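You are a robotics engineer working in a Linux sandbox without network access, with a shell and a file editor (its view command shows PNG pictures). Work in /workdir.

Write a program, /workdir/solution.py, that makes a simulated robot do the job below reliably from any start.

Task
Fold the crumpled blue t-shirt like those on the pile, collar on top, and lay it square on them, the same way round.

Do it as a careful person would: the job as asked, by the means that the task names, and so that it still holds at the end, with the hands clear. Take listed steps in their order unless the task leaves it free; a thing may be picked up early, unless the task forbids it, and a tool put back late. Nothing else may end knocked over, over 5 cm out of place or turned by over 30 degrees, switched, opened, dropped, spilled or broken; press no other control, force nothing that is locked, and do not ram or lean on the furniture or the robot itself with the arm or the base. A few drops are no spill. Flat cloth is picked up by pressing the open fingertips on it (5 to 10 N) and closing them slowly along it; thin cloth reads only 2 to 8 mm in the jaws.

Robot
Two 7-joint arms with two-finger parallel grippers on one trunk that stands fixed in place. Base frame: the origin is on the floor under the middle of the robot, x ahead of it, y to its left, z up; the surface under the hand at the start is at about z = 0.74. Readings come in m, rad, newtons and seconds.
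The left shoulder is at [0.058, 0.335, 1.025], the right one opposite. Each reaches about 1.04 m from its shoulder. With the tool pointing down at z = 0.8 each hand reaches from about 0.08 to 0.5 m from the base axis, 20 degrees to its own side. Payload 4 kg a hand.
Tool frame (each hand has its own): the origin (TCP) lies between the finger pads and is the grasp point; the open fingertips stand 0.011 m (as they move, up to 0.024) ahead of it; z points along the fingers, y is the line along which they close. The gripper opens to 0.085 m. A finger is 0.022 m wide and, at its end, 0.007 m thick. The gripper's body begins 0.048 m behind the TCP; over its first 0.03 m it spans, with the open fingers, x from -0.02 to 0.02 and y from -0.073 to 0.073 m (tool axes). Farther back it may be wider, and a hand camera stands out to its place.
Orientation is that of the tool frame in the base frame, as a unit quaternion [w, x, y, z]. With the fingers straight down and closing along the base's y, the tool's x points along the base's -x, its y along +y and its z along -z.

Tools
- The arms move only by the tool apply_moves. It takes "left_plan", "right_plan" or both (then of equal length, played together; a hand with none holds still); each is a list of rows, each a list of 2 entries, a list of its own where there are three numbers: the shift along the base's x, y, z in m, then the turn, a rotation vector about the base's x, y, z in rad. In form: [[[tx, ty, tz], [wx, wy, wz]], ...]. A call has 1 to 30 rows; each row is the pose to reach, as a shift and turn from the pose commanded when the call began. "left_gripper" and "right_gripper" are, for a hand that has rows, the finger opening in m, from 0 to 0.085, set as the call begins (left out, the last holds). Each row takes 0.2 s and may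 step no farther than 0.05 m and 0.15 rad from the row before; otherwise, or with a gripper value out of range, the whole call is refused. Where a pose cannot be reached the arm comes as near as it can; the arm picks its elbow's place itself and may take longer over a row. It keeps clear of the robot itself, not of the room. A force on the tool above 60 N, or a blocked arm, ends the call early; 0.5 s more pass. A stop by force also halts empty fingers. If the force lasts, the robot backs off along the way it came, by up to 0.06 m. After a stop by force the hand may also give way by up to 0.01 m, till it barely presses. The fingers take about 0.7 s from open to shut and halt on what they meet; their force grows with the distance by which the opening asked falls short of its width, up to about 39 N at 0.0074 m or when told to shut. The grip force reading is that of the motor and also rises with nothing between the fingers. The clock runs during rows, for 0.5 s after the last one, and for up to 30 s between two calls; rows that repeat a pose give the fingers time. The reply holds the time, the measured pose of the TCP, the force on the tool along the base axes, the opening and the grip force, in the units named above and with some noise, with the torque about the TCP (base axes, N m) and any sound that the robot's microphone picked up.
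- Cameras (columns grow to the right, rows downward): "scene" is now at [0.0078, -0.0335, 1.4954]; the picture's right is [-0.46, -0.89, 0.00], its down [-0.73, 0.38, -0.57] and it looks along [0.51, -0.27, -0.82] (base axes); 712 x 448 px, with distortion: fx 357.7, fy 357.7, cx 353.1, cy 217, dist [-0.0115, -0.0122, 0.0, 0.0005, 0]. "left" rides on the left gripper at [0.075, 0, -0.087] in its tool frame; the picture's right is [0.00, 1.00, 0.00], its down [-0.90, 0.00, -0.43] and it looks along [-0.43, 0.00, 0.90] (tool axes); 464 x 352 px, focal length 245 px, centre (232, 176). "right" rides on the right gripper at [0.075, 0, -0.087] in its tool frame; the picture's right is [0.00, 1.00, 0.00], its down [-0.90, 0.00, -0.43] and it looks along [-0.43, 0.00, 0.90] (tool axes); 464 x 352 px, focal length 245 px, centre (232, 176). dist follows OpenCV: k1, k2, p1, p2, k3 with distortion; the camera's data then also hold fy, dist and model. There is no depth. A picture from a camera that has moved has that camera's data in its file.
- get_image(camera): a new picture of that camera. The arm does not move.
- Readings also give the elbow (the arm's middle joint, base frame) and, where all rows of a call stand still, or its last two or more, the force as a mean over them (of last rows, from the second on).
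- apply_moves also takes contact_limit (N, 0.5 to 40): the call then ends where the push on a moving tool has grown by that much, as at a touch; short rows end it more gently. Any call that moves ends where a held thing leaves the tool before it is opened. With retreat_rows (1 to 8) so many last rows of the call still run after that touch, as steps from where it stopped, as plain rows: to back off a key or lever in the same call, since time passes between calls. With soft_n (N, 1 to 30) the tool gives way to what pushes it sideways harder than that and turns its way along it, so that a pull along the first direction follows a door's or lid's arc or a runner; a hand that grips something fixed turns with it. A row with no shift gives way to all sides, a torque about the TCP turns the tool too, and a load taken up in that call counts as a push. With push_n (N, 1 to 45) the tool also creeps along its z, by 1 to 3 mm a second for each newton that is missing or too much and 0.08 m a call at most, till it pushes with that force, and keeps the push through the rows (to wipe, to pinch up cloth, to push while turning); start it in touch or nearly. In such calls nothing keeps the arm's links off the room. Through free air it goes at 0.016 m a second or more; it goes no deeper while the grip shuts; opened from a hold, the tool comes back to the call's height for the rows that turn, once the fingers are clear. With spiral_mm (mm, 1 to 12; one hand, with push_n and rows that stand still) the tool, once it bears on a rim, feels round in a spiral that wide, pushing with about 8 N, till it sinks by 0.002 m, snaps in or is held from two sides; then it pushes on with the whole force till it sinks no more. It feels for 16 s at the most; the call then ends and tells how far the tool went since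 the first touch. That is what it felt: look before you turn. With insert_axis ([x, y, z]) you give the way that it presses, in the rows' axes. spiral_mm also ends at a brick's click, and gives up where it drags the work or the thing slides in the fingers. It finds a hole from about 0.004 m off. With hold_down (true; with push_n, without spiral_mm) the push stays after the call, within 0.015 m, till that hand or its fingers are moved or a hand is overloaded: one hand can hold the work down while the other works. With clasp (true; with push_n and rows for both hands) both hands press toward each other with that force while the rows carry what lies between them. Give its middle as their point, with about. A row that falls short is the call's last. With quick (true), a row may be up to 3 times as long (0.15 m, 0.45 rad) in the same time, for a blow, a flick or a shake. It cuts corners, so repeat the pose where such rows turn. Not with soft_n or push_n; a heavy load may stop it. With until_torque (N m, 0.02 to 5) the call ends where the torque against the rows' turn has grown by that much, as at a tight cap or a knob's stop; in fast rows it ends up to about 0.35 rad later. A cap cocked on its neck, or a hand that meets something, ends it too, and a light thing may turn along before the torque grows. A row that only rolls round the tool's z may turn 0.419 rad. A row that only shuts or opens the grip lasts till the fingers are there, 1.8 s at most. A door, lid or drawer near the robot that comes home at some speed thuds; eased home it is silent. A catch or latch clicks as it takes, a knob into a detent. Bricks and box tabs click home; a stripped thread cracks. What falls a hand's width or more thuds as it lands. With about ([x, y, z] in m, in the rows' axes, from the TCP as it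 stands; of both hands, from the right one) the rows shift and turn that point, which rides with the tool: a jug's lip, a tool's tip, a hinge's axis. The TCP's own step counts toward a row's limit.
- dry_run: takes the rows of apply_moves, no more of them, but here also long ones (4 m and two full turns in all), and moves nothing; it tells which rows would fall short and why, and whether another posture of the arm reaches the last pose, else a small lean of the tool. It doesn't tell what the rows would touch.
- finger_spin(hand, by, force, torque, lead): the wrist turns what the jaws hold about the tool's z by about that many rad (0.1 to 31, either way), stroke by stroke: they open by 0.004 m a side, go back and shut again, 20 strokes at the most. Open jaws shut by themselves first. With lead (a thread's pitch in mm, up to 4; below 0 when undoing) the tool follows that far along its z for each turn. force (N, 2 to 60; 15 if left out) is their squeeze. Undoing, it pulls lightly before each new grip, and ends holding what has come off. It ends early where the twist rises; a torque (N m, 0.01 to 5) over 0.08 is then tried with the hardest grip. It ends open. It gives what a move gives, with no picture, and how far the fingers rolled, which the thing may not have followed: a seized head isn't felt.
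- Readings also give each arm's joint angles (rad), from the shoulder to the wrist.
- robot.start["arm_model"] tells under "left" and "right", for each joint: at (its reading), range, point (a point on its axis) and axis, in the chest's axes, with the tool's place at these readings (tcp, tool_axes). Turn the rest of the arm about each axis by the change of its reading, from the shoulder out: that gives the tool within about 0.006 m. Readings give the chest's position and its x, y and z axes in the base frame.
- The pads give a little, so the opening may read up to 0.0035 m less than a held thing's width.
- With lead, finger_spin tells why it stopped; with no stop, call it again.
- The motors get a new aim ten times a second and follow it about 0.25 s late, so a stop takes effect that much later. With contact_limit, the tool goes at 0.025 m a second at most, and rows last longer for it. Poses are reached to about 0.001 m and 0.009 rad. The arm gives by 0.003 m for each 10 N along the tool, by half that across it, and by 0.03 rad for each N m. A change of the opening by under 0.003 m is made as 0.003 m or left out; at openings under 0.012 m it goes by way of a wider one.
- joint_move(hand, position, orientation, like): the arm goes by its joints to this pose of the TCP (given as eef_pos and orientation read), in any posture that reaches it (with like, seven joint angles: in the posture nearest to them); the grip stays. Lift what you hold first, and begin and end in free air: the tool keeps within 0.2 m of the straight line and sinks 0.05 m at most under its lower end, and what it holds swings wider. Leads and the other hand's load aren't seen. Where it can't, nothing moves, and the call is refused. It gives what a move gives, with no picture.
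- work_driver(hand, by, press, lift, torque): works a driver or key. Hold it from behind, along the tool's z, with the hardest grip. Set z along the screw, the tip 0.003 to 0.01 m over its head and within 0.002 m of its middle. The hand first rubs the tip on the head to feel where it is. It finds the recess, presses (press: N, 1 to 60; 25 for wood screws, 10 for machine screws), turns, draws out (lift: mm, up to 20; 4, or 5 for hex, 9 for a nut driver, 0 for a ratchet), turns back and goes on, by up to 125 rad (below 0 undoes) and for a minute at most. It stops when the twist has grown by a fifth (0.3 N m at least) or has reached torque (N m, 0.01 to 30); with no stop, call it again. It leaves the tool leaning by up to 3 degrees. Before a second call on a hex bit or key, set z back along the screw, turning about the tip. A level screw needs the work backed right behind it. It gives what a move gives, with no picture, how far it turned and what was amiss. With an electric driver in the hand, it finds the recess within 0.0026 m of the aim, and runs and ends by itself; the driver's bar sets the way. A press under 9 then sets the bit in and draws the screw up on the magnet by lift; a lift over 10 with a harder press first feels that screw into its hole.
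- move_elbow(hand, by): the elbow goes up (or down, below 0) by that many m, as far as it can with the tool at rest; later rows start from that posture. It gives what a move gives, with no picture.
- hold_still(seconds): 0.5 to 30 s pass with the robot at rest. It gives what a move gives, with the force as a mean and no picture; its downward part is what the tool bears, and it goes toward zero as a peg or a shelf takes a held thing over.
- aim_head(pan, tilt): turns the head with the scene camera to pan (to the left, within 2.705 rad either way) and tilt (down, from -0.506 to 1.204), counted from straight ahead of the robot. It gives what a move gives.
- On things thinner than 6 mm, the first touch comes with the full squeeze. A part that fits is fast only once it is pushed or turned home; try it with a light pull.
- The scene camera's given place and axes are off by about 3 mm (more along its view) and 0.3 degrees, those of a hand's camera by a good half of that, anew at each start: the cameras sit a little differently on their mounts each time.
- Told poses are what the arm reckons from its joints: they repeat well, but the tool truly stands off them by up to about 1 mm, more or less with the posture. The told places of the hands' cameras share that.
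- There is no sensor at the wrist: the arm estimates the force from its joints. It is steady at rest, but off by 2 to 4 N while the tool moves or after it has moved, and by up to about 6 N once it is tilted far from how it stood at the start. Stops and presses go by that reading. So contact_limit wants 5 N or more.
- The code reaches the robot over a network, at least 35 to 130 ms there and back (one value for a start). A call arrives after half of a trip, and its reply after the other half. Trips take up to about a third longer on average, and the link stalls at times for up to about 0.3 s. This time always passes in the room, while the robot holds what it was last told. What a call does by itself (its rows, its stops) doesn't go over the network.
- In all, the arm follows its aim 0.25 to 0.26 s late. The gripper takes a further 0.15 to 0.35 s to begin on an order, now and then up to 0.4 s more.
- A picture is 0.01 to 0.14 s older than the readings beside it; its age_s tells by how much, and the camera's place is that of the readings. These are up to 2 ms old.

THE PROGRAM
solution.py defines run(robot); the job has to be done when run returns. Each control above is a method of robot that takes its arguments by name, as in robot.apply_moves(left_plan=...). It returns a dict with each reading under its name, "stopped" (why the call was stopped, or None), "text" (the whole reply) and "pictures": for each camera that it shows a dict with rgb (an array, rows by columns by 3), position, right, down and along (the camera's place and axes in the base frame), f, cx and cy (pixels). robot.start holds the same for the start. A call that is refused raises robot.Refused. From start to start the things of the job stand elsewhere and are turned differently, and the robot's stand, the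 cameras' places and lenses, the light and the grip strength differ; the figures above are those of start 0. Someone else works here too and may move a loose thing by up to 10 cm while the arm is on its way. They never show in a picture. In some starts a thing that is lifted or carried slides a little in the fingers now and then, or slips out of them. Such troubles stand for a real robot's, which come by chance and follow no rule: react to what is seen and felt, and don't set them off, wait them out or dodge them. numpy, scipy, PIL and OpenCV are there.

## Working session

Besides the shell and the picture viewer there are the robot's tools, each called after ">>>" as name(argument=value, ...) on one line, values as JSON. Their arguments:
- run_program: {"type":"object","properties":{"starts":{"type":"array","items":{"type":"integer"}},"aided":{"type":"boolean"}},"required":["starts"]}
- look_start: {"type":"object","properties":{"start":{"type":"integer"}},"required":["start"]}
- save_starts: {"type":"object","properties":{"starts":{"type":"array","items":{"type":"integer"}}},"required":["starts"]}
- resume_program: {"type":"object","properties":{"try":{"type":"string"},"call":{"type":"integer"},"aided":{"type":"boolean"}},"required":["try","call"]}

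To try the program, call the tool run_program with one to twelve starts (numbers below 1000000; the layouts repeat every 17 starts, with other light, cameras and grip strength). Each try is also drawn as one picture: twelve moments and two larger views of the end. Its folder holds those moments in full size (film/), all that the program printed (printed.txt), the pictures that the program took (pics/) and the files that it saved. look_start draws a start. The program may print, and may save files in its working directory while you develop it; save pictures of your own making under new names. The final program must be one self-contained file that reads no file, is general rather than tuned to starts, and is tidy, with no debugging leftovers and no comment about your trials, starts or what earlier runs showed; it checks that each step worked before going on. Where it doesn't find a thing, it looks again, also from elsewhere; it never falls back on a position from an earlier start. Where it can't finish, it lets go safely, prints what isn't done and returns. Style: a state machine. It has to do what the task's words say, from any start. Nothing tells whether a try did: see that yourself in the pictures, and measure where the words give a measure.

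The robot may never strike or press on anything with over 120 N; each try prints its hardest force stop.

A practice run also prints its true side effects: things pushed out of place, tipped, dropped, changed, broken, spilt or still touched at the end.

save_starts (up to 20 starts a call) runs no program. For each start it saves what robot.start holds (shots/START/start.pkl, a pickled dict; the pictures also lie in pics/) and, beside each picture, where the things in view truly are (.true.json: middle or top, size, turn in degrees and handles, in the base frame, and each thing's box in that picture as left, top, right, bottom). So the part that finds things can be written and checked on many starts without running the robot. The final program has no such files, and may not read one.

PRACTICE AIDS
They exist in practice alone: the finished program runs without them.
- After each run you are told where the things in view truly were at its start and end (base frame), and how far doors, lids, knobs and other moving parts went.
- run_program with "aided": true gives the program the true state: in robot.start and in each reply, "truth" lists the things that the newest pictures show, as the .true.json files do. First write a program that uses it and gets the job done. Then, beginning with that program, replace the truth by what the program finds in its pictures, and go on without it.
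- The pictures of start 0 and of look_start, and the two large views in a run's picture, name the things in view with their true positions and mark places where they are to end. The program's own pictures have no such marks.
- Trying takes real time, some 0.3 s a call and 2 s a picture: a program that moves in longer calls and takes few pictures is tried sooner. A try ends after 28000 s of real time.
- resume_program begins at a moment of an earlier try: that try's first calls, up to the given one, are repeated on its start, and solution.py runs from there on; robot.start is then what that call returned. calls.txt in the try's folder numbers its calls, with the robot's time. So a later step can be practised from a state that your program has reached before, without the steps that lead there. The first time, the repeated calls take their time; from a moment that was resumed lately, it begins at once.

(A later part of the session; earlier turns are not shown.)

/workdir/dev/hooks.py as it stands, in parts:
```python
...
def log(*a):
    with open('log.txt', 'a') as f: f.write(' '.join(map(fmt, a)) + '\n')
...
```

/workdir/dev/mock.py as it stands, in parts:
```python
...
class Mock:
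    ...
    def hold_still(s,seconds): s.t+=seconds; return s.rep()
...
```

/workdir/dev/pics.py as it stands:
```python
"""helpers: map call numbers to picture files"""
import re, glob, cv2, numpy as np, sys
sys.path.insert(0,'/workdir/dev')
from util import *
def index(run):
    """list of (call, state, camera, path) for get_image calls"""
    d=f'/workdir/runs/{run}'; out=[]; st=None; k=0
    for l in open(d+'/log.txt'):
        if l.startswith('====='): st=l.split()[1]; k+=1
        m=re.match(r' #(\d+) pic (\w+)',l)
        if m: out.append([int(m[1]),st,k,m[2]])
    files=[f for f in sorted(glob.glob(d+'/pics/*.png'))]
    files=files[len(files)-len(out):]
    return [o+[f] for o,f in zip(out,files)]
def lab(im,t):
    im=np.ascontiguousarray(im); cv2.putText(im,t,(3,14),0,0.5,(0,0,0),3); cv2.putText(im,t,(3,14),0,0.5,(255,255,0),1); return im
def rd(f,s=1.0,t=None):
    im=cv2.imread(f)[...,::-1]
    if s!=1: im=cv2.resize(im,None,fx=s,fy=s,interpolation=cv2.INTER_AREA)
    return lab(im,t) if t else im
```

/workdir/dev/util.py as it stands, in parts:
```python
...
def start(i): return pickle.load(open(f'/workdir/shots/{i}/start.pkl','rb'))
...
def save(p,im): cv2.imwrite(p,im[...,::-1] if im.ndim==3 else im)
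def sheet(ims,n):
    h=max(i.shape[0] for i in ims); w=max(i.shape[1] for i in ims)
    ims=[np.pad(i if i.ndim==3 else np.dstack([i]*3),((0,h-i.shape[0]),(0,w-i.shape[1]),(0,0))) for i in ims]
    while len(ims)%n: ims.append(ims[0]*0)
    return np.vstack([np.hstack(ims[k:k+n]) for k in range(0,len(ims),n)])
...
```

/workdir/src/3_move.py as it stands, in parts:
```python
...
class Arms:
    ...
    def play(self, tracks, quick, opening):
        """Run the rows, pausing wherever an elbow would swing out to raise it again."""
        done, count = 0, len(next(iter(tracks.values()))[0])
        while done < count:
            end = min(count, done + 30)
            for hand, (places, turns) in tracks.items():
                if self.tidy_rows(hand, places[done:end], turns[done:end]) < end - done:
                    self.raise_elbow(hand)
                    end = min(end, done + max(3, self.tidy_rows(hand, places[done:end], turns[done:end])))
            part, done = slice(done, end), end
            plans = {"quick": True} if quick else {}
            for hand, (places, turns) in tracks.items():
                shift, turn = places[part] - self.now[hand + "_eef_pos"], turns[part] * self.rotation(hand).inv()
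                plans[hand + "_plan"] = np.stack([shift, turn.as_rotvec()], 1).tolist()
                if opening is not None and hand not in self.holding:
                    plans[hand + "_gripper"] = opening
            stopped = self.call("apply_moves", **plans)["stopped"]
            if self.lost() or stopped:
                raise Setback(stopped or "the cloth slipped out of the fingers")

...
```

View /tmp/a.png

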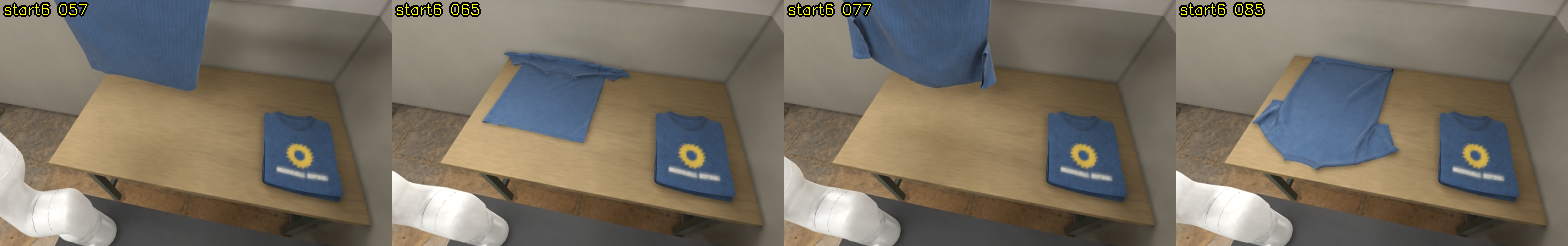

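```bash
cd /workdir && python - <<'E'
import sys; sys.path.insert(0,'dev')
from pics import *
F=sorted(glob.glob('runs/004_start6/pics/*scene.png'))
ims=[cv2.resize(rd(f)[:330,60:500],None,fx=1.6,fy=1.6,interpolation=cv2.INTER_CUBIC) for f in F[-4:]]
save('/tmp/a.png',sheet(ims,2))
E
sed -n 75,143p dev/e3.py | cut -c1-220
```

```text
    go(left=nat('left',p+[0,0,0.15]),grip={'left':0.085})
    def low(h,p,roll=1.): return np.r_[p,-SIDE[h]*rad(80),rad(-35),-SIDE[h]*np.pi*roll]
    def ready(h): return low(h,np.r_[H+[-0.05,SIDE[h]*0.15],0.87])
    def side(h,z):
        v=nat(h,np.r_[H+[0,SIDE[h]*0.18],z]); v[4]=rad(-35); v[5]=-SIDE[h]*np.pi/2; return v
    A,B='right','left'
    go(left=[side(B,1.0),side(B,1.1)])
    if k%3==0: p=c+[0,0.03,0.04]
    elif k%3==1: p=c+[0,0,0.008]
    else:
        q=np.array(sh['corners'][[0,3,2,1][k//3]]); d=(c-q)*[1,1,0]; p=q+d/np.linalg.norm(d)*0.025; p[2]=0.764
    yaw=None
    if k%3==2: yaw=(np.arctan2(d[1],d[0])+1.0)%np.pi-1.0
    go(right=nat(A,(p[0],p[1],0.93),yaw))
    go(right=nat(A,p,yaw)); b.grip(n=1,right=0.0)
    go(right=[nat(A,(p[0],p[1],0.95),yaw),nat(A,(*H,1.3)),nat(A,(*H,1.55))],left=[side(B,1.1),side(B,1.0),ready(B)],**Q)
    for rnd in range(2):
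        tip=find_tip(b,B,H); d=real(B,ready(B))[1].apply([0,0,1])*[1,1,0]
        go(**{B:[low(B,tip-0.09*d-[0,0,0.015]),low(B,tip-[0,0,0.015]),low(B,tip+[0,0,0.03])]}); b.grip(n=1,**{B:0.0}); b.pic(B)
        L=np.linalg.norm(b.pos(A)-b.pos(B)); print('LENGTH',L)
        if rnd==1: break
        go(**{A:side(A,1.25),B:side(B,1.4)},**Q); b.pic()
        go(**{A:[side(A,1.2),low(A,side(A,1.0)[:3]+[0,SIDE[A]*0.03,0],0.8),ready(A)],B:[side(B,1.6),nat(B,(*H,1.76)),nat(B,(*H,1.76))]},grip={A:0.085},**Q)
        A,B=B,A
    def nearest(h):
        return int(np.argmin(np.linalg.norm(np.array(b.shirt()['own_corners'])-b.pos(h),axis=1)))
    hem=min(HANDS,key=nearest); sl=OTHER[hem]; ih,isl=nearest(hem),nearest(sl); print('HOLD',hem,ih,isl)
    y={hem:yl-0.07 if hem=='left' else yp+0.1}; y[sl]=y[hem]+SIDE[sl]*(L-0.03)
    xs=max(x0+0.05,0.3)
    def mid(h):
        v=nat(h,(H[0],y[h]*0.7+H[1]*0.3,1.55 if h==A else 1.25)); v[5]=CUR[h][5]/2; return v
    go(**{h:[mid(h),nat(h,(0.5,y[h],1.4))] for h in HANDS},**Q)
    b.pic()
    ye={hem:y[hem],sl:float(np.clip(y[sl],yp+0.09,yl-0.03))}; xe=min(xs+0.54,0.88)
    go(**{h:[nat(h,(xs,y[h],1.32)),nat(h,(xs+0.36,y[h],1.0)),nat(h,(xe,ye[h],0.80))] for h in HANDS},quick=True,step=0.06,turn=0.2)
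    def release():
        b.grip(n=1,left=0.06,right=0.06)
        go(**{h:nat(h,b.pos(h)+[-0.02,0,0.16]) for h in HANDS})
        gopark(); b.pic(); b.pic('left'); b.pic('right')
    release()
    pairs=[[(ih,5-isl),(0,1)],[(2,3),(0,1)],[(ih,5-isl),(ih,5-isl)],[(ih,5-isl),(0,1)]][k%4]
    for pair in pairs:
        sh=b.shirt(); c=np.array(sh['centre']); pts=sorted([np.array(sh['own_corners'][i%4]) for i in pair],key=lambda p:-p[1]); print('PAIR',pair,pts)
        if min(p[2] for p in pts)<0.73: print('off table'); return
        P={};Y={}
        for h,q in zip(HANDS,pts):
            d=(c-q)*[1,1,0]; d/=np.linalg.norm(d); P[h]=np.r_[(q+0.03*d)[:2],0.763]
            s=P[h]-shoulder(h); a=np.arctan2(s[1],s[0])
            Y[h]=None if np.hypot(*s[:2])>0.69 else a+(np.arctan2(d[1],d[0])-a+np.pi/2)%np.pi-np.pi/2
        w=[0.04,0.06][k%2]
        for h in HANDS: P[h][2]-=0.003*(k%2)
        go(**{h:nat(h,P[h]+[0,0,0.07],Y[h]) for h in HANDS},grip={h:w for h in HANDS})
        if k<6:
            go(**{h:nat(h,P[h],Y[h]) for h in HANDS})
            b.grip(n=2,left=w,right=w,push_n=7)
            b.grip(n=1,left=0,right=0,push_n=7)
        else:
            go(**{h:[nat(h,P[h]+[0,0,0.004],Y[h]),nat(h,P[h]-[0,0,0.003],Y[h])] for h in HANDS})
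            b.grip(n=1,left=0,right=0)
        b.pic('left'); b.pic('right')
        sep,D={(0,1):(0.44,0.72),(2,3):(0.74,0.62)}.get(pair,(0.53,0.82))
        yc=yl-0.36; y={h:yc+SIDE[h]*sep/2 for h in HANDS}
        go(**{h:[nat(h,P[h]+[0,0,0.12],Y[h]),nat(h,(0.55,y[h],1.2)),nat(h,(0.55,y[h],0.8+D))] for h in HANDS},**Q)
        b.pic()
        xs=max(x0-0.08,0.3); xe=min(x0+0.64,0.92)
        z1=min(0.74+D,0.74+(xe-xs)-0.05)
        go(**{h:[nat(h,(xs,y[h],0.78+D)),nat(h,(xs,y[h],z1)),nat(h,(xs+0.4,y[h],z1-0.33)),nat(h,(xe,y[h],0.79))] for h in HANDS},quick=True,step=0.06,turn=0.2)
        release()
    print('wall',time.time())
```

View /tmp/a.png

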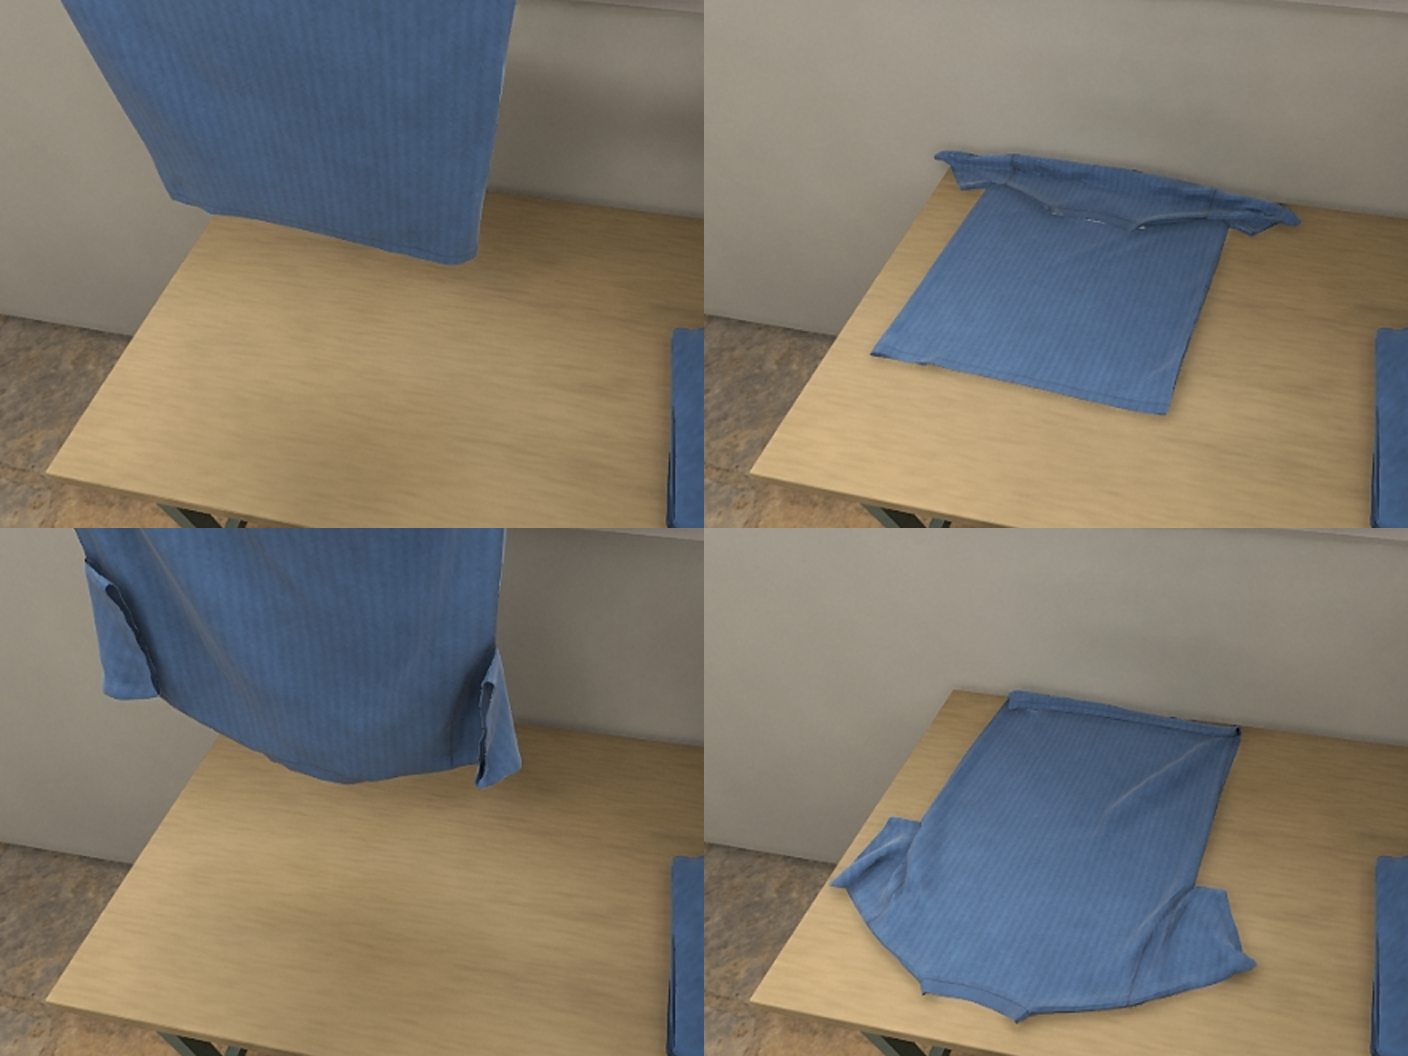

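```bash
cd /workdir && cp -r src src_v1 && cat > solution.py <<'E'
import time
def run(robot):
    print('begin', time.strftime('%H:%M:%S'), robot.start['time_s'], [k for k in robot.start if 'model' in k or 'chest' in k or 'joint' in k])
    robot.hold_still(seconds=20)
    print('end', time.strftime('%H:%M:%S'))
E
```

```text
(no output)
```

>>> resume_program(try="006_start0", call=13)

```text
start 0: the program ran to its end; ended at 50 s after 1 calls; force stops 0; side effects: none; picture: runs/007_start0/film.png
truly, at the start (base frame, m): blue work t-shirt middle [0.508, -0.066, 0.782], its own corners (two of the hem, then the upper outer ends) [[0.439, -0.111, 0.741], [0.535, -0.095, 0.799], [0.455, -0.18, 0.741], [0.476, -0.05, 0.741]], the middle of its top edge [0.515, -0.151, 0.742], 14% lying open; folded blue t-shirt middle [0.577, -0.415, 0.769], turned -79.0 degrees; folded blue t-shirt middle [0.581, -0.414, 0.749], turned -82.0 degrees
truly, at the end (base frame, m): blue work t-shirt middle [0.508, -0.066, 0.782], its own corners (two of the hem, then the upper outer ends) [[0.439, -0.111, 0.741], [0.535, -0.095, 0.799], [0.455, -0.18, 0.741], [0.476, -0.05, 0.741]], the middle of its top edge [0.515, -0.151, 0.742], 14% lying open
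begin 02:09:45 29.2 ['left_joint angles', 'right_joint angles', 'chest position', 'chest axes', 'arm_model']
end 02:09:54
```

>>> resume_program(try="006_start1", call=13)

```text
start 1: the program ran to its end; ended at 49 s after 1 calls; force stops 0; side effects: none; picture: runs/008_start1/film.png
truly, at the start (base frame, m): blue work t-shirt middle [0.431, -0.024, 0.782], its own corners (two of the hem, then the upper outer ends) [[0.358, -0.064, 0.741], [0.455, -0.055, 0.799], [0.369, -0.134, 0.741], [0.4, -0.006, 0.741]], the middle of its top edge [0.431, -0.11, 0.742], 14% lying open; folded blue t-shirt middle [0.459, -0.383, 0.769], turned -86.0 degrees; folded blue t-shirt middle [0.464, -0.387, 0.749], turned -89.0 degrees
truly, at the end (base frame, m): blue work t-shirt middle [0.431, -0.024, 0.782], its own corners (two of the hem, then the upper outer ends) [[0.358, -0.064, 0.741], [0.455, -0.055, 0.799], [0.369, -0.134, 0.741], [0.4, -0.006, 0.741]], the middle of its top edge [0.431, -0.11, 0.742], 14% lying open
begin 02:11:07 28.7 ['left_joint angles', 'right_joint angles', 'chest position', 'chest axes', 'arm_model']
end 02:11:17
```

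>>> resume_program(try="006_start0", call=13)

```text
start 0: the program ran to its end; ended at 50 s after 1 calls; force stops 0; side effects: none; picture: runs/009_start0/film.png
truly, at the start (base frame, m): blue work t-shirt middle [0.508, -0.066, 0.782], its own corners (two of the hem, then the upper outer ends) [[0.439, -0.111, 0.741], [0.535, -0.095, 0.799], [0.455, -0.18, 0.741], [0.476, -0.05, 0.741]], the middle of its top edge [0.515, -0.151, 0.742], 14% lying open; folded blue t-shirt middle [0.577, -0.415, 0.769], turned -79.0 degrees; folded blue t-shirt middle [0.581, -0.414, 0.749], turned -82.0 degrees
truly, at the end (base frame, m): blue work t-shirt middle [0.508, -0.066, 0.782], its own corners (two of the hem, then the upper outer ends) [[0.439, -0.111, 0.741], [0.535, -0.095, 0.799], [0.455, -0.18, 0.741], [0.476, -0.05, 0.741]], the middle of its top edge [0.515, -0.151, 0.742], 14% lying open
begin 02:11:42 29.2 ['left_joint angles', 'right_joint angles', 'chest position', 'chest axes', 'arm_model']
end 02:11:52
```

```bash
ls /workdir/runs | tail -4
```

```text
006_start9
007_start0
008_start1
009_start0
```

```bash
cd /workdir && f(){ sed -n "/===== $2 call $3/,/===== .* call $4/p" runs/006_start$1/log.txt | grep -v "pic left\|pic right" | sed -e "s/{'centre.*own_corners': //" -e 's/ real [0-9]*//' -e 's/F\[[^]]*\] //g' -e 's/apply_moves//' -e 's/ e-\?0\.[0-9]*//g'| cut -c1-170; }; f 0 take_lowest 60 100 | head -48; echo; f 11 take_lowest 103 131 | head -30
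```

```text
===== take_lowest call 60.0 wall 1422.9279
 #61 pic scene [[0.576, 0.111, 0.982], [0.608, 0.136, 0.943], [0.561, 0.012, 1.04], [0.539, 0.077, 1.155]], 'neck': [0.518, 0.035, 1.237]}
   hangs 98.6 0.1 0.1379
 #62  r2 t=99.7 | [0.5   0.208 0.13 ] w0.0848 | [0.541 0.047 0.775] w0.002 
 #63 pic scene [[0.581, 0.111, 1.06], [0.607, 0.13, 1.02], [0.56, 0.014, 1.116], [0.542, 0.078, 1.233]], 'neck': [0.519, 0.038, 1.312]}
   hangs 99.7 0.1875 0.135
 #64 pic scene [[0.583, 0.112, 1.06], [0.607, 0.13, 1.02], [0.56, 0.014, 1.116], [0.543, 0.078, 1.232]], 'neck': [0.52, 0.038, 1.312]}
LOWEST [0.5752, 0.12, 0.17] holder [0.5408, 0.047, 0.7745]
 #66  l6 t=101.8 | [0.579 0.102 0.189] w0.0848 | [0.541 0.047 0.774] w0.002 
 #67  l1 t=103.3 | [0.578 0.102 0.189] w0.0 | [0.54  0.047 0.774] w0.002 
 #68 pic scene [[0.581, 0.109, 1.06], [0.607, 0.129, 1.02], [0.554, 0.015, 1.116], [0.54, 0.079, 1.232]], 'neck': [0.517, 0.039, 1.312]}
 #70  l5 t=105.0 | [0.5   0.208 0.13 ] w0.0852 | [0.541 0.047 0.774] w0.002 
 #71 pic scene [[0.585, 0.109, 1.06], [0.611, 0.127, 1.02], [0.557, 0.015, 1.116], [0.543, 0.079, 1.232]], 'neck': [0.518, 0.04, 1.312]}
   hangs 105.0 0.1925 0.1317
 #72 pic scene [[0.585, 0.109, 1.06], [0.612, 0.127, 1.02], [0.558, 0.015, 1.116], [0.543, 0.079, 1.232]], 'neck': [0.519, 0.04, 1.312]}
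LOWEST [0.5795, 0.1184, 0.17] holder [0.5405, 0.047, 0.7743]
 #74  l6 t=107.1 | [0.583 0.1   0.188] w0.0852 | [0.541 0.047 0.774] w0.002 
 #75  l1 t=109.4 | [0.583 0.1   0.188] w0.0 | [0.54  0.047 0.774] w0.002 
 #76 pic scene [[0.583, 0.109, 1.06], [0.611, 0.128, 1.02], [0.558, 0.016, 1.115], [0.542, 0.079, 1.232]], 'neck': [0.519, 0.039, 1.312]}
 #78  l5 t=111.2 | [0.5   0.207 0.129] w0.0852 | [0.541 0.047 0.774] w0.002 
 #79 pic scene [[0.586, 0.108, 1.06], [0.615, 0.126, 1.02], [0.559, 0.015, 1.116], [0.544, 0.079, 1.232]], 'neck': [0.519, 0.039, 1.312]}
   hangs 111.2 0.1975 0.1274
 #80 pic scene [[0.586, 0.108, 1.06], [0.615, 0.126, 1.02], [0.559, 0.015, 1.116], [0.544, 0.079, 1.232]], 'neck': [0.519, 0.04, 1.312]}
LOWEST [0.583, 0.113, 0.17] holder [0.5406, 0.0469, 0.7743]
 #82  l6 t=113.2 | [0.586 0.095 0.199] w0.0852 | [0.54  0.047 0.774] w0.002 
 #83  l1 t=115.3 | [0.586 0.095 0.199] w0.0 | [0.54  0.047 0.774] w0.002 
 #84 pic scene [[0.579, 0.107, 1.059], [0.609, 0.127, 1.019], [0.554, 0.016, 1.115], [0.54, 0.079, 1.232]], 'neck': [0.517, 0.04, 1.312]}
 #86  l5 t=117.0 | [0.499 0.208 0.13 ] w0.0852 | [0.541 0.047 0.774] w0.002 
 #87 pic scene [[0.583, 0.107, 1.059], [0.612, 0.125, 1.019], [0.556, 0.016, 1.115], [0.543, 0.079, 1.232]], 'neck': [0.518, 0.04, 1.312]}
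   hangs 117.0 0.2 0.1261
 #88 pic scene [[0.583, 0.107, 1.06], [0.612, 0.125, 1.02], [0.557, 0.016, 1.115], [0.543, 0.079, 1.232]], 'neck': [0.519, 0.04, 1.312]}
LOWEST [0.5855, 0.1108, 0.17] holder [0.5405, 0.047, 0.7743]
 #90  l6 t=119.1 | [0.59  0.092 0.21 ] w0.0852 | [0.54  0.047 0.774] w0.002 
 #91  l1 t=121.0 | [0.589 0.093 0.21 ] w0.0 | [0.54  0.047 0.774] w0.002 
 #92 pic scene [[0.577, 0.11, 1.059], [0.611, 0.129, 1.019], [0.551, 0.017, 1.115], [0.539, 0.08, 1.232]], 'neck': [0.516, 0.04, 1.312]}
 #94  l6 t=123.1 | [0.5   0.207 0.13 ] w0.0852 | [0.54  0.047 0.774] w0.002 
SETBACK could not take the lowest corner
 #95 pic scene [[0.585, 0.108, 1.059], [0.616, 0.125, 1.02], [0.559, 0.016, 1.115], [0.544, 0.079, 1.232]], 'neck': [0.519, 0.04, 1.312]}
 #96  r14 t=127.2 | [0.5   0.207 0.13 ] w0.0852 | [0.582 0.063 0.14 ] w0.002 
 #97  l1,r1 t=128.8 | [0.5   0.207 0.13 ] w0.0605 | [0.582 0.062 0.14 ] w0.0608 
 #98  l4,r4 t=130.3 | [0.5   0.207 0.251] w0.0605 | [0.582 0.062 0.26 ] w0.0608 
 #99 joint_move  t=134.3 | [0.558 0.328 0.62 ] w0.0605 | [0.582 0.062 0.26 ] w0.0608 
 #100 joint_move  t=137.0 | [0.559 0.328 0.62 ] w0.0605 | [ 0.558 -0.329  0.62 ] w0.0608 
===== pick_up call 100.0 wall 1902.4743

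===== take_lowest call 103.0 wall 2605.6165
 #104 pic scene [[0.488, 0.053, 1.284], [0.608, 0.049, 1.094], [0.563, 0.07, 1.154], [0.59, -0.131, 1.032]], 'neck': [0.434, 0.001, 1.094]}
   hangs 163.6 0.245 -0.0227
 #105  l2 t=164.7 | [0.541 0.001 0.629] w0.0043 | [ 0.5   -0.16   0.131] w0.0851 
 #106 pic scene [[0.496, 0.066, 1.213], [0.613, 0.046, 1.019], [0.572, 0.074, 1.083], [0.57, -0.127, 0.954]], 'neck': [0.433, 0.026, 1.022]}
   hangs 164.7 0.1525 0.0051
 #107 pic scene [[0.495, 0.065, 1.214], [0.612, 0.048, 1.019], [0.571, 0.074, 1.083], [0.572, -0.13, 0.954]], 'neck': [0.433, 0.026, 1.022]}
LOWEST None holder [0.5407, 0.0007, 0.6287]
 #109  l1 t=165.8 | [ 0.539 -0.001  0.601] w0.0043 | [ 0.5  -0.16  0.13] w0.0851 
 #110 pic scene [[0.498, 0.066, 1.187], [0.613, 0.046, 0.991], [0.574, 0.071, 1.056], [0.57, -0.127, 0.924]], 'neck': [0.431, 0.025, 0.993]}
   hangs 165.8 0.11 0.0061
 #111  l2 t=166.9 | [ 0.54  -0.     0.664] w0.0043 | [ 0.5  -0.16  0.13] w0.0851 
 #112 pic scene [[0.49, 0.054, 1.246], [0.608, 0.044, 1.056], [0.566, 0.063, 1.116], [0.591, -0.139, 0.996]], 'neck': [0.433, -0.001, 1.056]}
   hangs 166.9 0.1975 -0.0242
 #113 pic scene [[0.491, 0.054, 1.246], [0.608, 0.044, 1.056], [0.566, 0.064, 1.115], [0.587, -0.136, 0.994]], 'neck': [0.432, 0.0, 1.056]}
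LOWEST None holder [0.5396, -0.0, 0.6643]
 #115  l1 t=168.7 | [0.54  0.001 0.635] w0.0043 | [ 0.5  -0.16  0.13] w0.0851 
 #116 pic scene [[0.493, 0.06, 1.218], [0.611, 0.048, 1.026], [0.569, 0.069, 1.088], [0.587, -0.135, 0.963]], 'neck': [0.434, 0.012, 1.026]}
   hangs 168.7 0.16 -0.0094
 #117 pic scene [[0.494, 0.06, 1.218], [0.613, 0.047, 1.026], [0.57, 0.069, 1.088], [0.586, -0.134, 0.963]], 'neck': [0.435, 0.012, 1.026]}
LOWEST None holder [0.5404, 0.0006, 0.6355]
 #119  l1 t=169.8 | [0.54  0.    0.605] w0.0043 | [ 0.5  -0.16  0.13] w0.0851 
 #120 pic scene [[0.496, 0.065, 1.19], [0.612, 0.048, 0.995], [0.572, 0.07, 1.059], [0.574, -0.128, 0.928]], 'neck': [0.43, 0.02, 0.997]}
   hangs 169.8 0.1175 0.0
 #121  l2 t=171.1 | [ 0.54  -0.     0.663] w0.0043 | [ 0.5  -0.16  0.13] w0.0851 
 #122 pic scene [[0.492, 0.056, 1.244], [0.612, 0.043, 1.054], [0.57, 0.066, 1.115], [0.586, -0.135, 0.991]], 'neck': [0.435, 0.006, 1.054]}
   hangs 171.1 0.195 -0.0163
 #123 pic scene [[0.492, 0.057, 1.245], [0.613, 0.045, 1.055], [0.57, 0.068, 1.115], [0.585, -0.134, 0.991]], 'neck': [0.436, 0.01, 1.054]}
LOWEST None holder [0.5401, -0.0001, 0.6626]
 #125  l1 t=172.2 | [0.54  0.    0.633] w0.0043 | [ 0.5  -0.16  0.13] w0.0851 
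```

```bash
cd /workdir && python - <<'E'
import sys; sys.path.insert(0,'dev')
from pics import *
ims=[]
for k,a,b in ((0,60,100),(11,103,131),(2,102,135),(7,32,56)):
    L=open(f'runs/006_start{k}/log.txt').read().split('\n'); I={i[0]:i for i in index(f'006_start{k}')}
    ns=[int(L[j-1].split()[0][1:]) for j,l in enumerate(L) if l.startswith('LOWEST')]
    ns=[n for n in ns if a<n<b][:2]
    for n in ns: ims+=[lab(rd(I[n-1][4])[:352,120:584],f'{k} #{n-1}'),rd(I[n][4],1,f'{n}')]
save('/tmp/a.png',cv2.resize(sheet(ims,4),None,fx=.8,fy=.8,interpolation=cv2.INTER_AREA))
E
```

```text
(no output)
```

View /tmp/a.png

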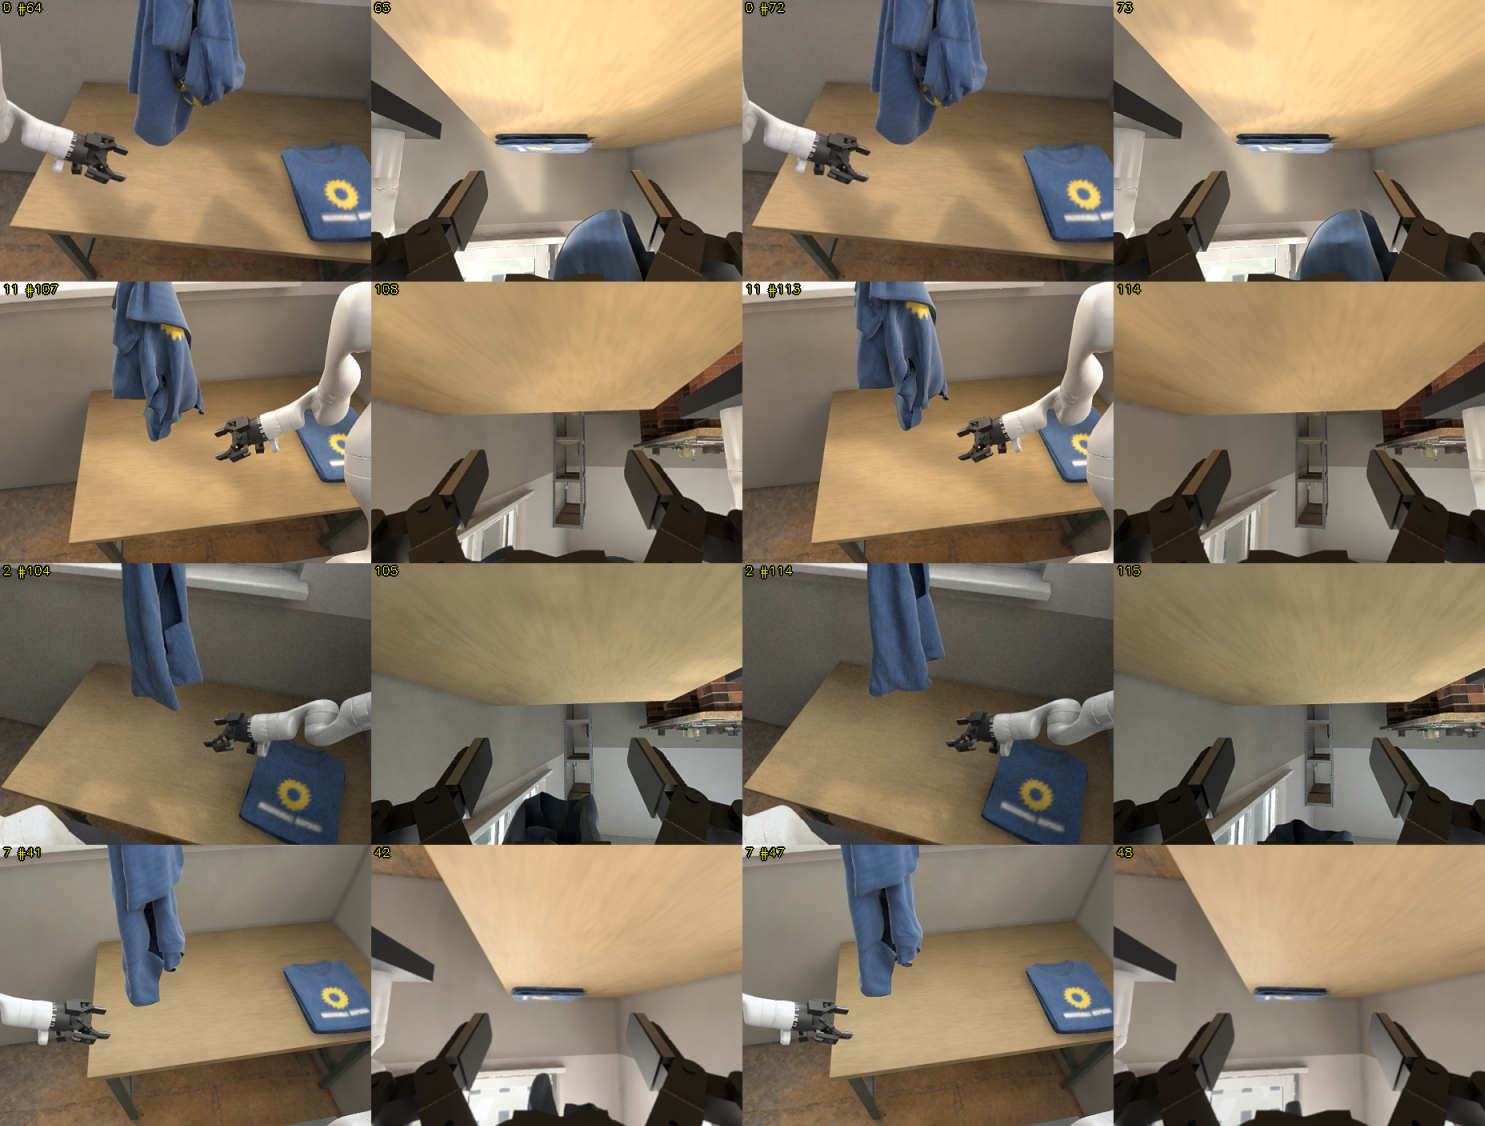

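```bash
cd /workdir && for a in "1 42" "1 47" "3 38" "3 43" "11 41" "11 46" "6 40" "0 38"; do set -- $a; echo $a $(grep " #$2 pic" runs/006_start$1/log.txt | sed "s/.*own_corners': //"); done; sed -n "/===== spread call 97/,/#101/p" runs/006_start9/log.txt | cut -c1-200;  python - <<'E'
import sys; sys.path.insert(0,'dev')
from pics import *
ims=[]
for k,ns in ((1,(33,45,56)),(3,(33,41,52)),(11,(34,44,55)),(0,(33,41,52))):
    I=[i for i in index(f'006_start{k}') if i[3]=='scene']
    for n in ns:
        p=min(I,key=lambda i:abs(i[0]-n)); ims+=[rd(p[4],.8,f'{k} #{p[0]}')]
save('/tmp/a.png',sheet(ims,3))
E
```

```text
1 42 [[0.564, 0.033, 1.593], [0.592, 0.054, 1.159], [0.572, 0.133, 0.925], [0.541, 0.048, 1.633]], 'neck': [0.502, -0.01, 1.255]}
1 47 [[0.745, 0.516, 0.832], [0.545, 0.211, 0.745], [0.785, -0.131, 0.847], [0.778, 0.495, 0.847]], 'neck': [0.747, 0.156, 0.746]}
3 38 [[0.505, -0.045, 1.595], [0.529, -0.032, 1.162], [0.524, 0.078, 0.928], [0.53, 0.025, 1.625]], 'neck': [0.493, -0.036, 1.256]}
3 43 [[0.865, 0.435, 0.775], [0.615, 0.156, 0.742], [0.842, -0.208, 0.806], [0.832, 0.411, 0.886]], 'neck': [0.706, 0.108, 0.746]}
11 41 [[0.529, -0.034, 1.673], [0.489, -0.044, 1.243], [0.524, 0.022, 0.967], [0.544, 0.012, 1.672]], 'neck': [0.488, 0.011, 1.296]}
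11 46 [[0.761, -0.437, 0.911], [0.504, -0.184, 0.756], [0.799, 0.22, 0.862], [0.76, -0.422, 0.849]], 'neck': [0.801, -0.06, 0.765]}
6 40 [[0.622, 0.06, 1.253], [0.478, 0.178, 1.013], [0.597, 0.148, 1.052], [0.539, 0.127, 1.759]], 'neck': [0.506, 0.034, 1.389]}
0 38 [[0.544, 0.031, 1.683], [0.528, -0.018, 1.217], [0.584, 0.06, 0.911], [0.472, 0.042, 1.139]], 'neck': [0.501, 0.073, 0.984]}
===== spread call 97.0 wall 2249.3546
 #98 apply_moves l11,r11 real 83 t=148.5 | [0.481 0.147 0.62 ] F[0.8, -2.2, -2.6] w0.0027 e0.34 | [ 0.479 -0.567  0.621] F[2.3, 0.9, -0.8] w0.0027 e-0.34 
 #99 pic scene {'centre': [0.451, -0.236, 1.205], 'top_z': 1.413, 'own_corners': [[0.478, -0.142, 1.087], [0.505, 0.152, 1.337], [0.458, -0.136, 0.874], [0.492, -0.575, 1.375]], 'neck': [0.422, -0.453
 #100 apply_moves l14,r14 real 70 t=152.0 | [0.78  0.126 0.121] F[0.0, -1.6, 0.1] w0.0027 e0.24 | [ 0.782 -0.55   0.12 ] F[0.0, 0.9, 1.6] w0.0027 e-0.49 
 #101 pic scene {'centre': [0.691, -0.248, 0.782], 'top_z': 0.917, 'own_corners': [[0.637, -0.148, 0.741], [0.794, 0.136, 0.832], [0.395, -0.149, 0.741], [0.801, -0.557, 0.868]], 'neck': [0.592, -0.46
```

View /tmp/a.png

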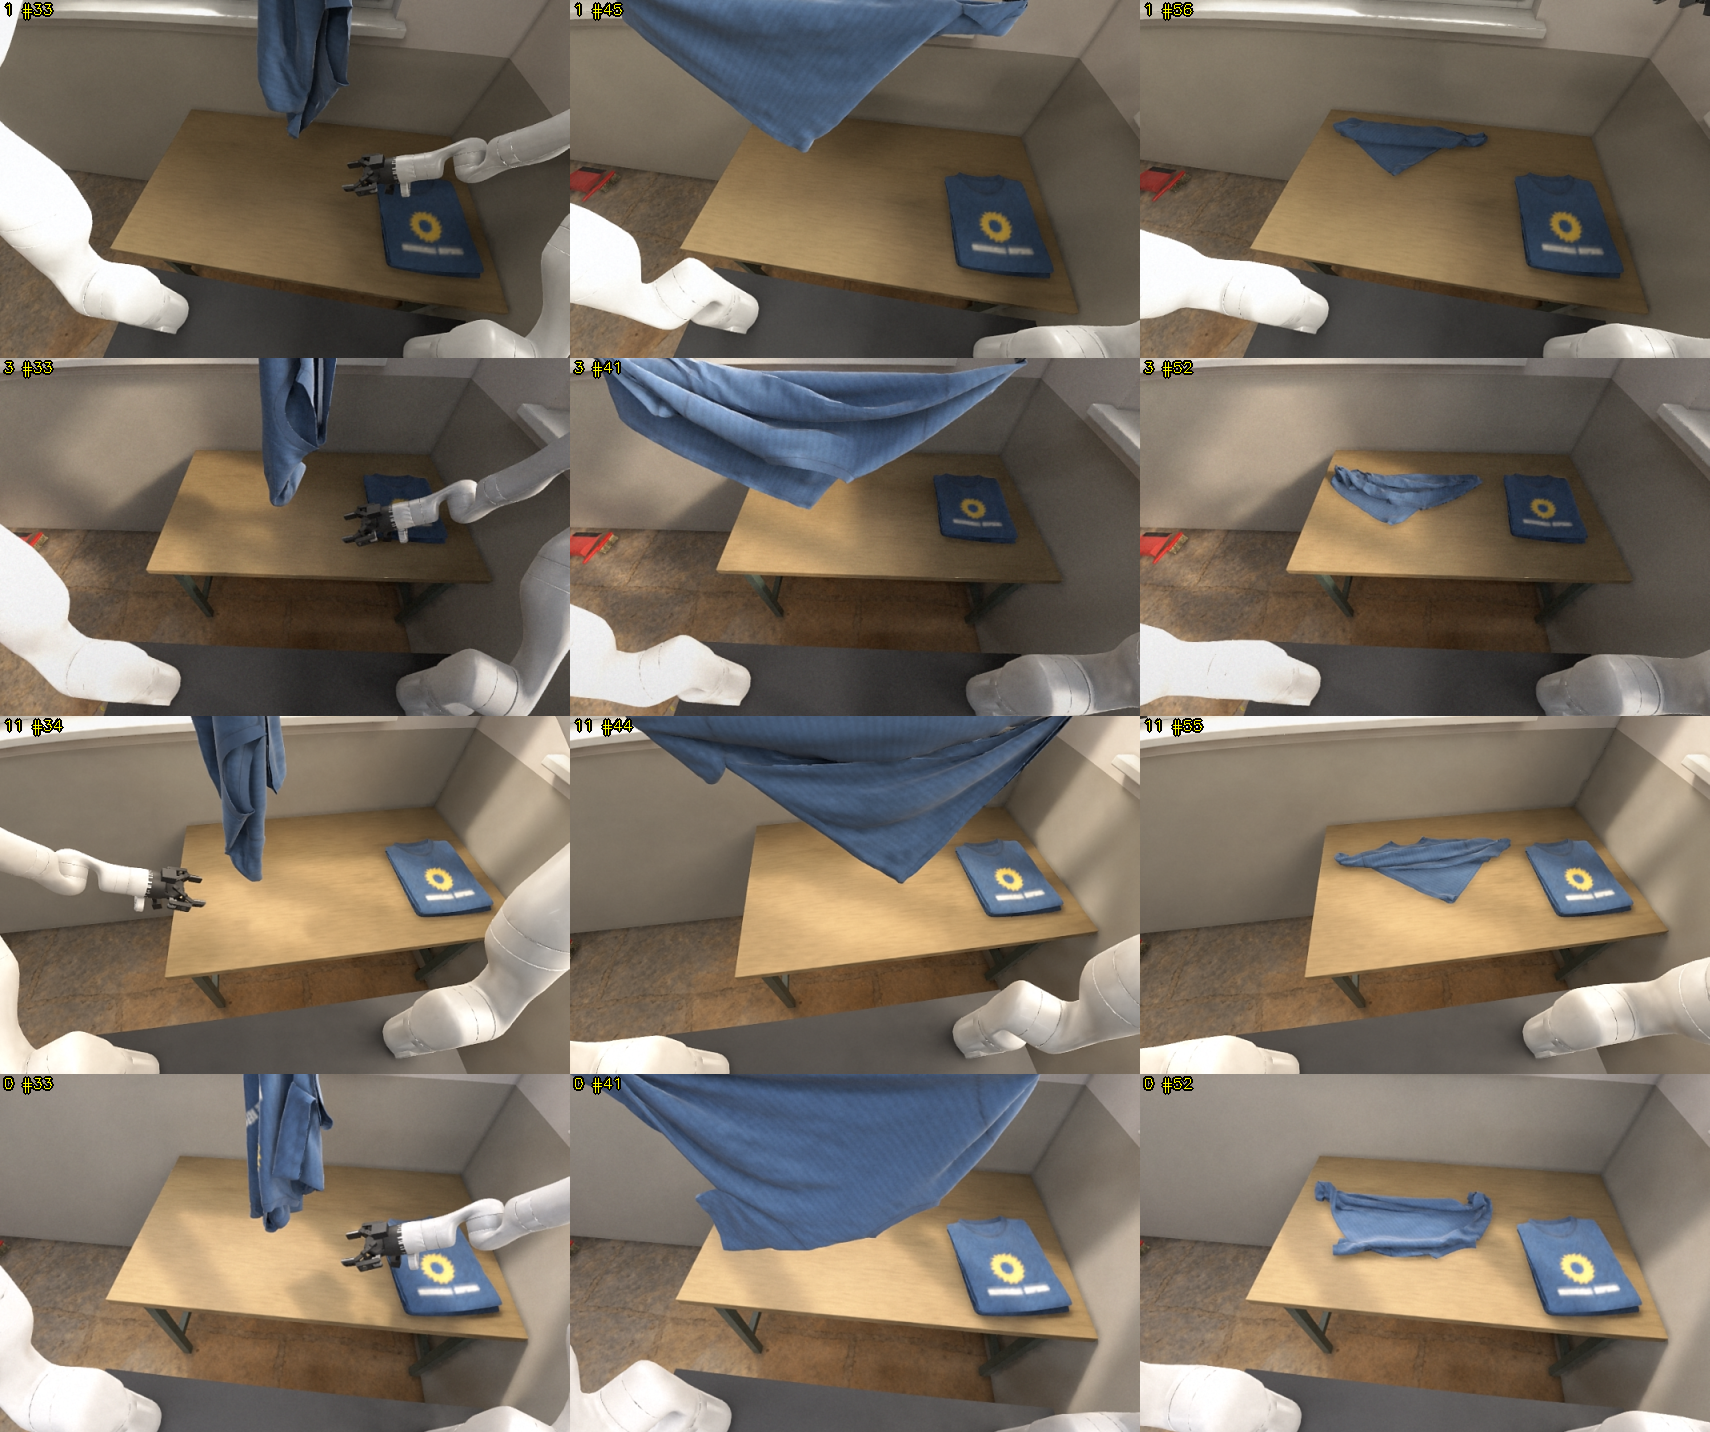

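```bash
cd /workdir && python - <<'E'
import re,numpy as np
for k in range(12):
    L=open(f'runs/006_start{k}/log.txt').read().split('\n')
    for j,l in enumerate(L):
        if l.startswith('===== spread') and 'own_corners' in L[j+2]:
            t=eval(L[j+2][L[j+2].index('{'):]); C=np.array(t['own_corners']); i=C[:,2].argmin()
            t2=eval(L[j+4][L[j+4].index('{'):]) if '{' in L[j+4] else None
            F=re.findall(r'F\[\S+ (\S+),',L[j+1])
            print(k,L[j+4].split()[0],'low',i,(C[i]-[0,0,.74]).round(2),'neck',round(t['neck'][2]-.74,2),'tension',(float(F[1])-float(F[0]))/2,'end',t2 and t2['own_corners'][i])
E
```

```text
0 #43 low 3 [0.38 0.3  0.23] neck 0.32 tension 1.35 end [0.569, 0.307, 0.741]
1 #47 low 1 [0.41 0.19 0.31] neck 0.51 tension 1.85 end [0.545, 0.211, 0.745]
1 #87 low 2 [0.44 0.27 0.35] neck 0.6 tension 1.2000000000000002 end [0.582, 0.261, 0.743]
1 #127 low 3 [0.4 0.1 0.3] neck 0.48 tension 1.8 end [0.488, 0.111, 0.744]
2 #49 low 2 [0.43 0.12 0.2 ] neck 0.29 tension 2.1 end [0.499, 0.126, 0.742]
2 swivel low 3 [0.41 0.29 0.12] neck 0.39 tension 1.45 end None
3 #43 low 1 [0.45 0.14 0.27] neck 0.46 tension 0.25 end [0.615, 0.156, 0.742]
3 swivel low 3 [ 0.42 -0.01  0.19] neck 0.34 tension 1.9500000000000002 end None
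4 #47 low 3 [ 0.39 -0.2   0.22] neck 0.33 tension 1.05 end [0.544, -0.207, 0.741]
4 #93 low 3 [0.38 0.04 0.19] neck 0.51 tension 2.5500000000000003 end [0.517, 0.043, 0.741]
4 #143 low 3 [ 0.37 -0.12  0.27] neck 0.43 tension 1.6 end [0.538, -0.126, 0.741]
5 #48 low 2 [ 0.39 -0.16  0.14] neck 0.32 tension 0.0 end [0.388, -0.18, 0.746]
6 #45 low 2 [0.42 0.06 0.2 ] neck 0.31 tension 1.6 end [0.494, 0.074, 0.742]
7 #60 low 3 [ 0.4  -0.2   0.21] neck 0.38 tension -0.25 end [0.551, -0.195, 0.741]
7 #102 low 3 [ 0.38 -0.03  0.21] neck 0.38 tension 1.7000000000000002 end [0.563, -0.037, 0.742]
7 #140 low 2 [0.46 0.01 0.18] neck 0.32 tension -0.6 end [0.504, 0.033, 0.742]
8 #50 low 3 [ 0.48 -0.25  0.2 ] neck 0.37 tension 3.9000000000000004 end [0.513, -0.254, 0.741]
8 #98 low 2 [ 0.48 -0.03  0.17] neck 0.31 tension 1.75 end [0.431, -0.039, 0.746]
9 #52 low 2 [ 0.38 -0.03  0.28] neck 0.57 tension 1.6 end [0.524, -0.06, 0.747]
9 #101 low 2 [ 0.46 -0.14  0.13] neck 0.32 tension 1.55 end [0.395, -0.149, 0.741]
10 #47 low 3 [ 0.46 -0.07  0.27] neck 0.54 tension 1.6 end [0.655, -0.073, 0.741]
10 #91 low 3 [ 0.41 -0.19  0.21] neck 0.37 tension 4.0 end [0.582, -0.2, 0.741]
10 #136 low 2 [0.39 0.01 0.24] neck 0.37 tension 2.4 end [0.609, 0.014, 0.741]
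11 #46 low 1 [ 0.36 -0.18  0.3 ] neck 0.59 tension 3.4 end [0.504, -0.184, 0.756]
11 #86 low 2 [0.4  0.04 0.23] neck 0.36 tension 3.1500000000000004 end [0.608, 0.038, 0.741]
```

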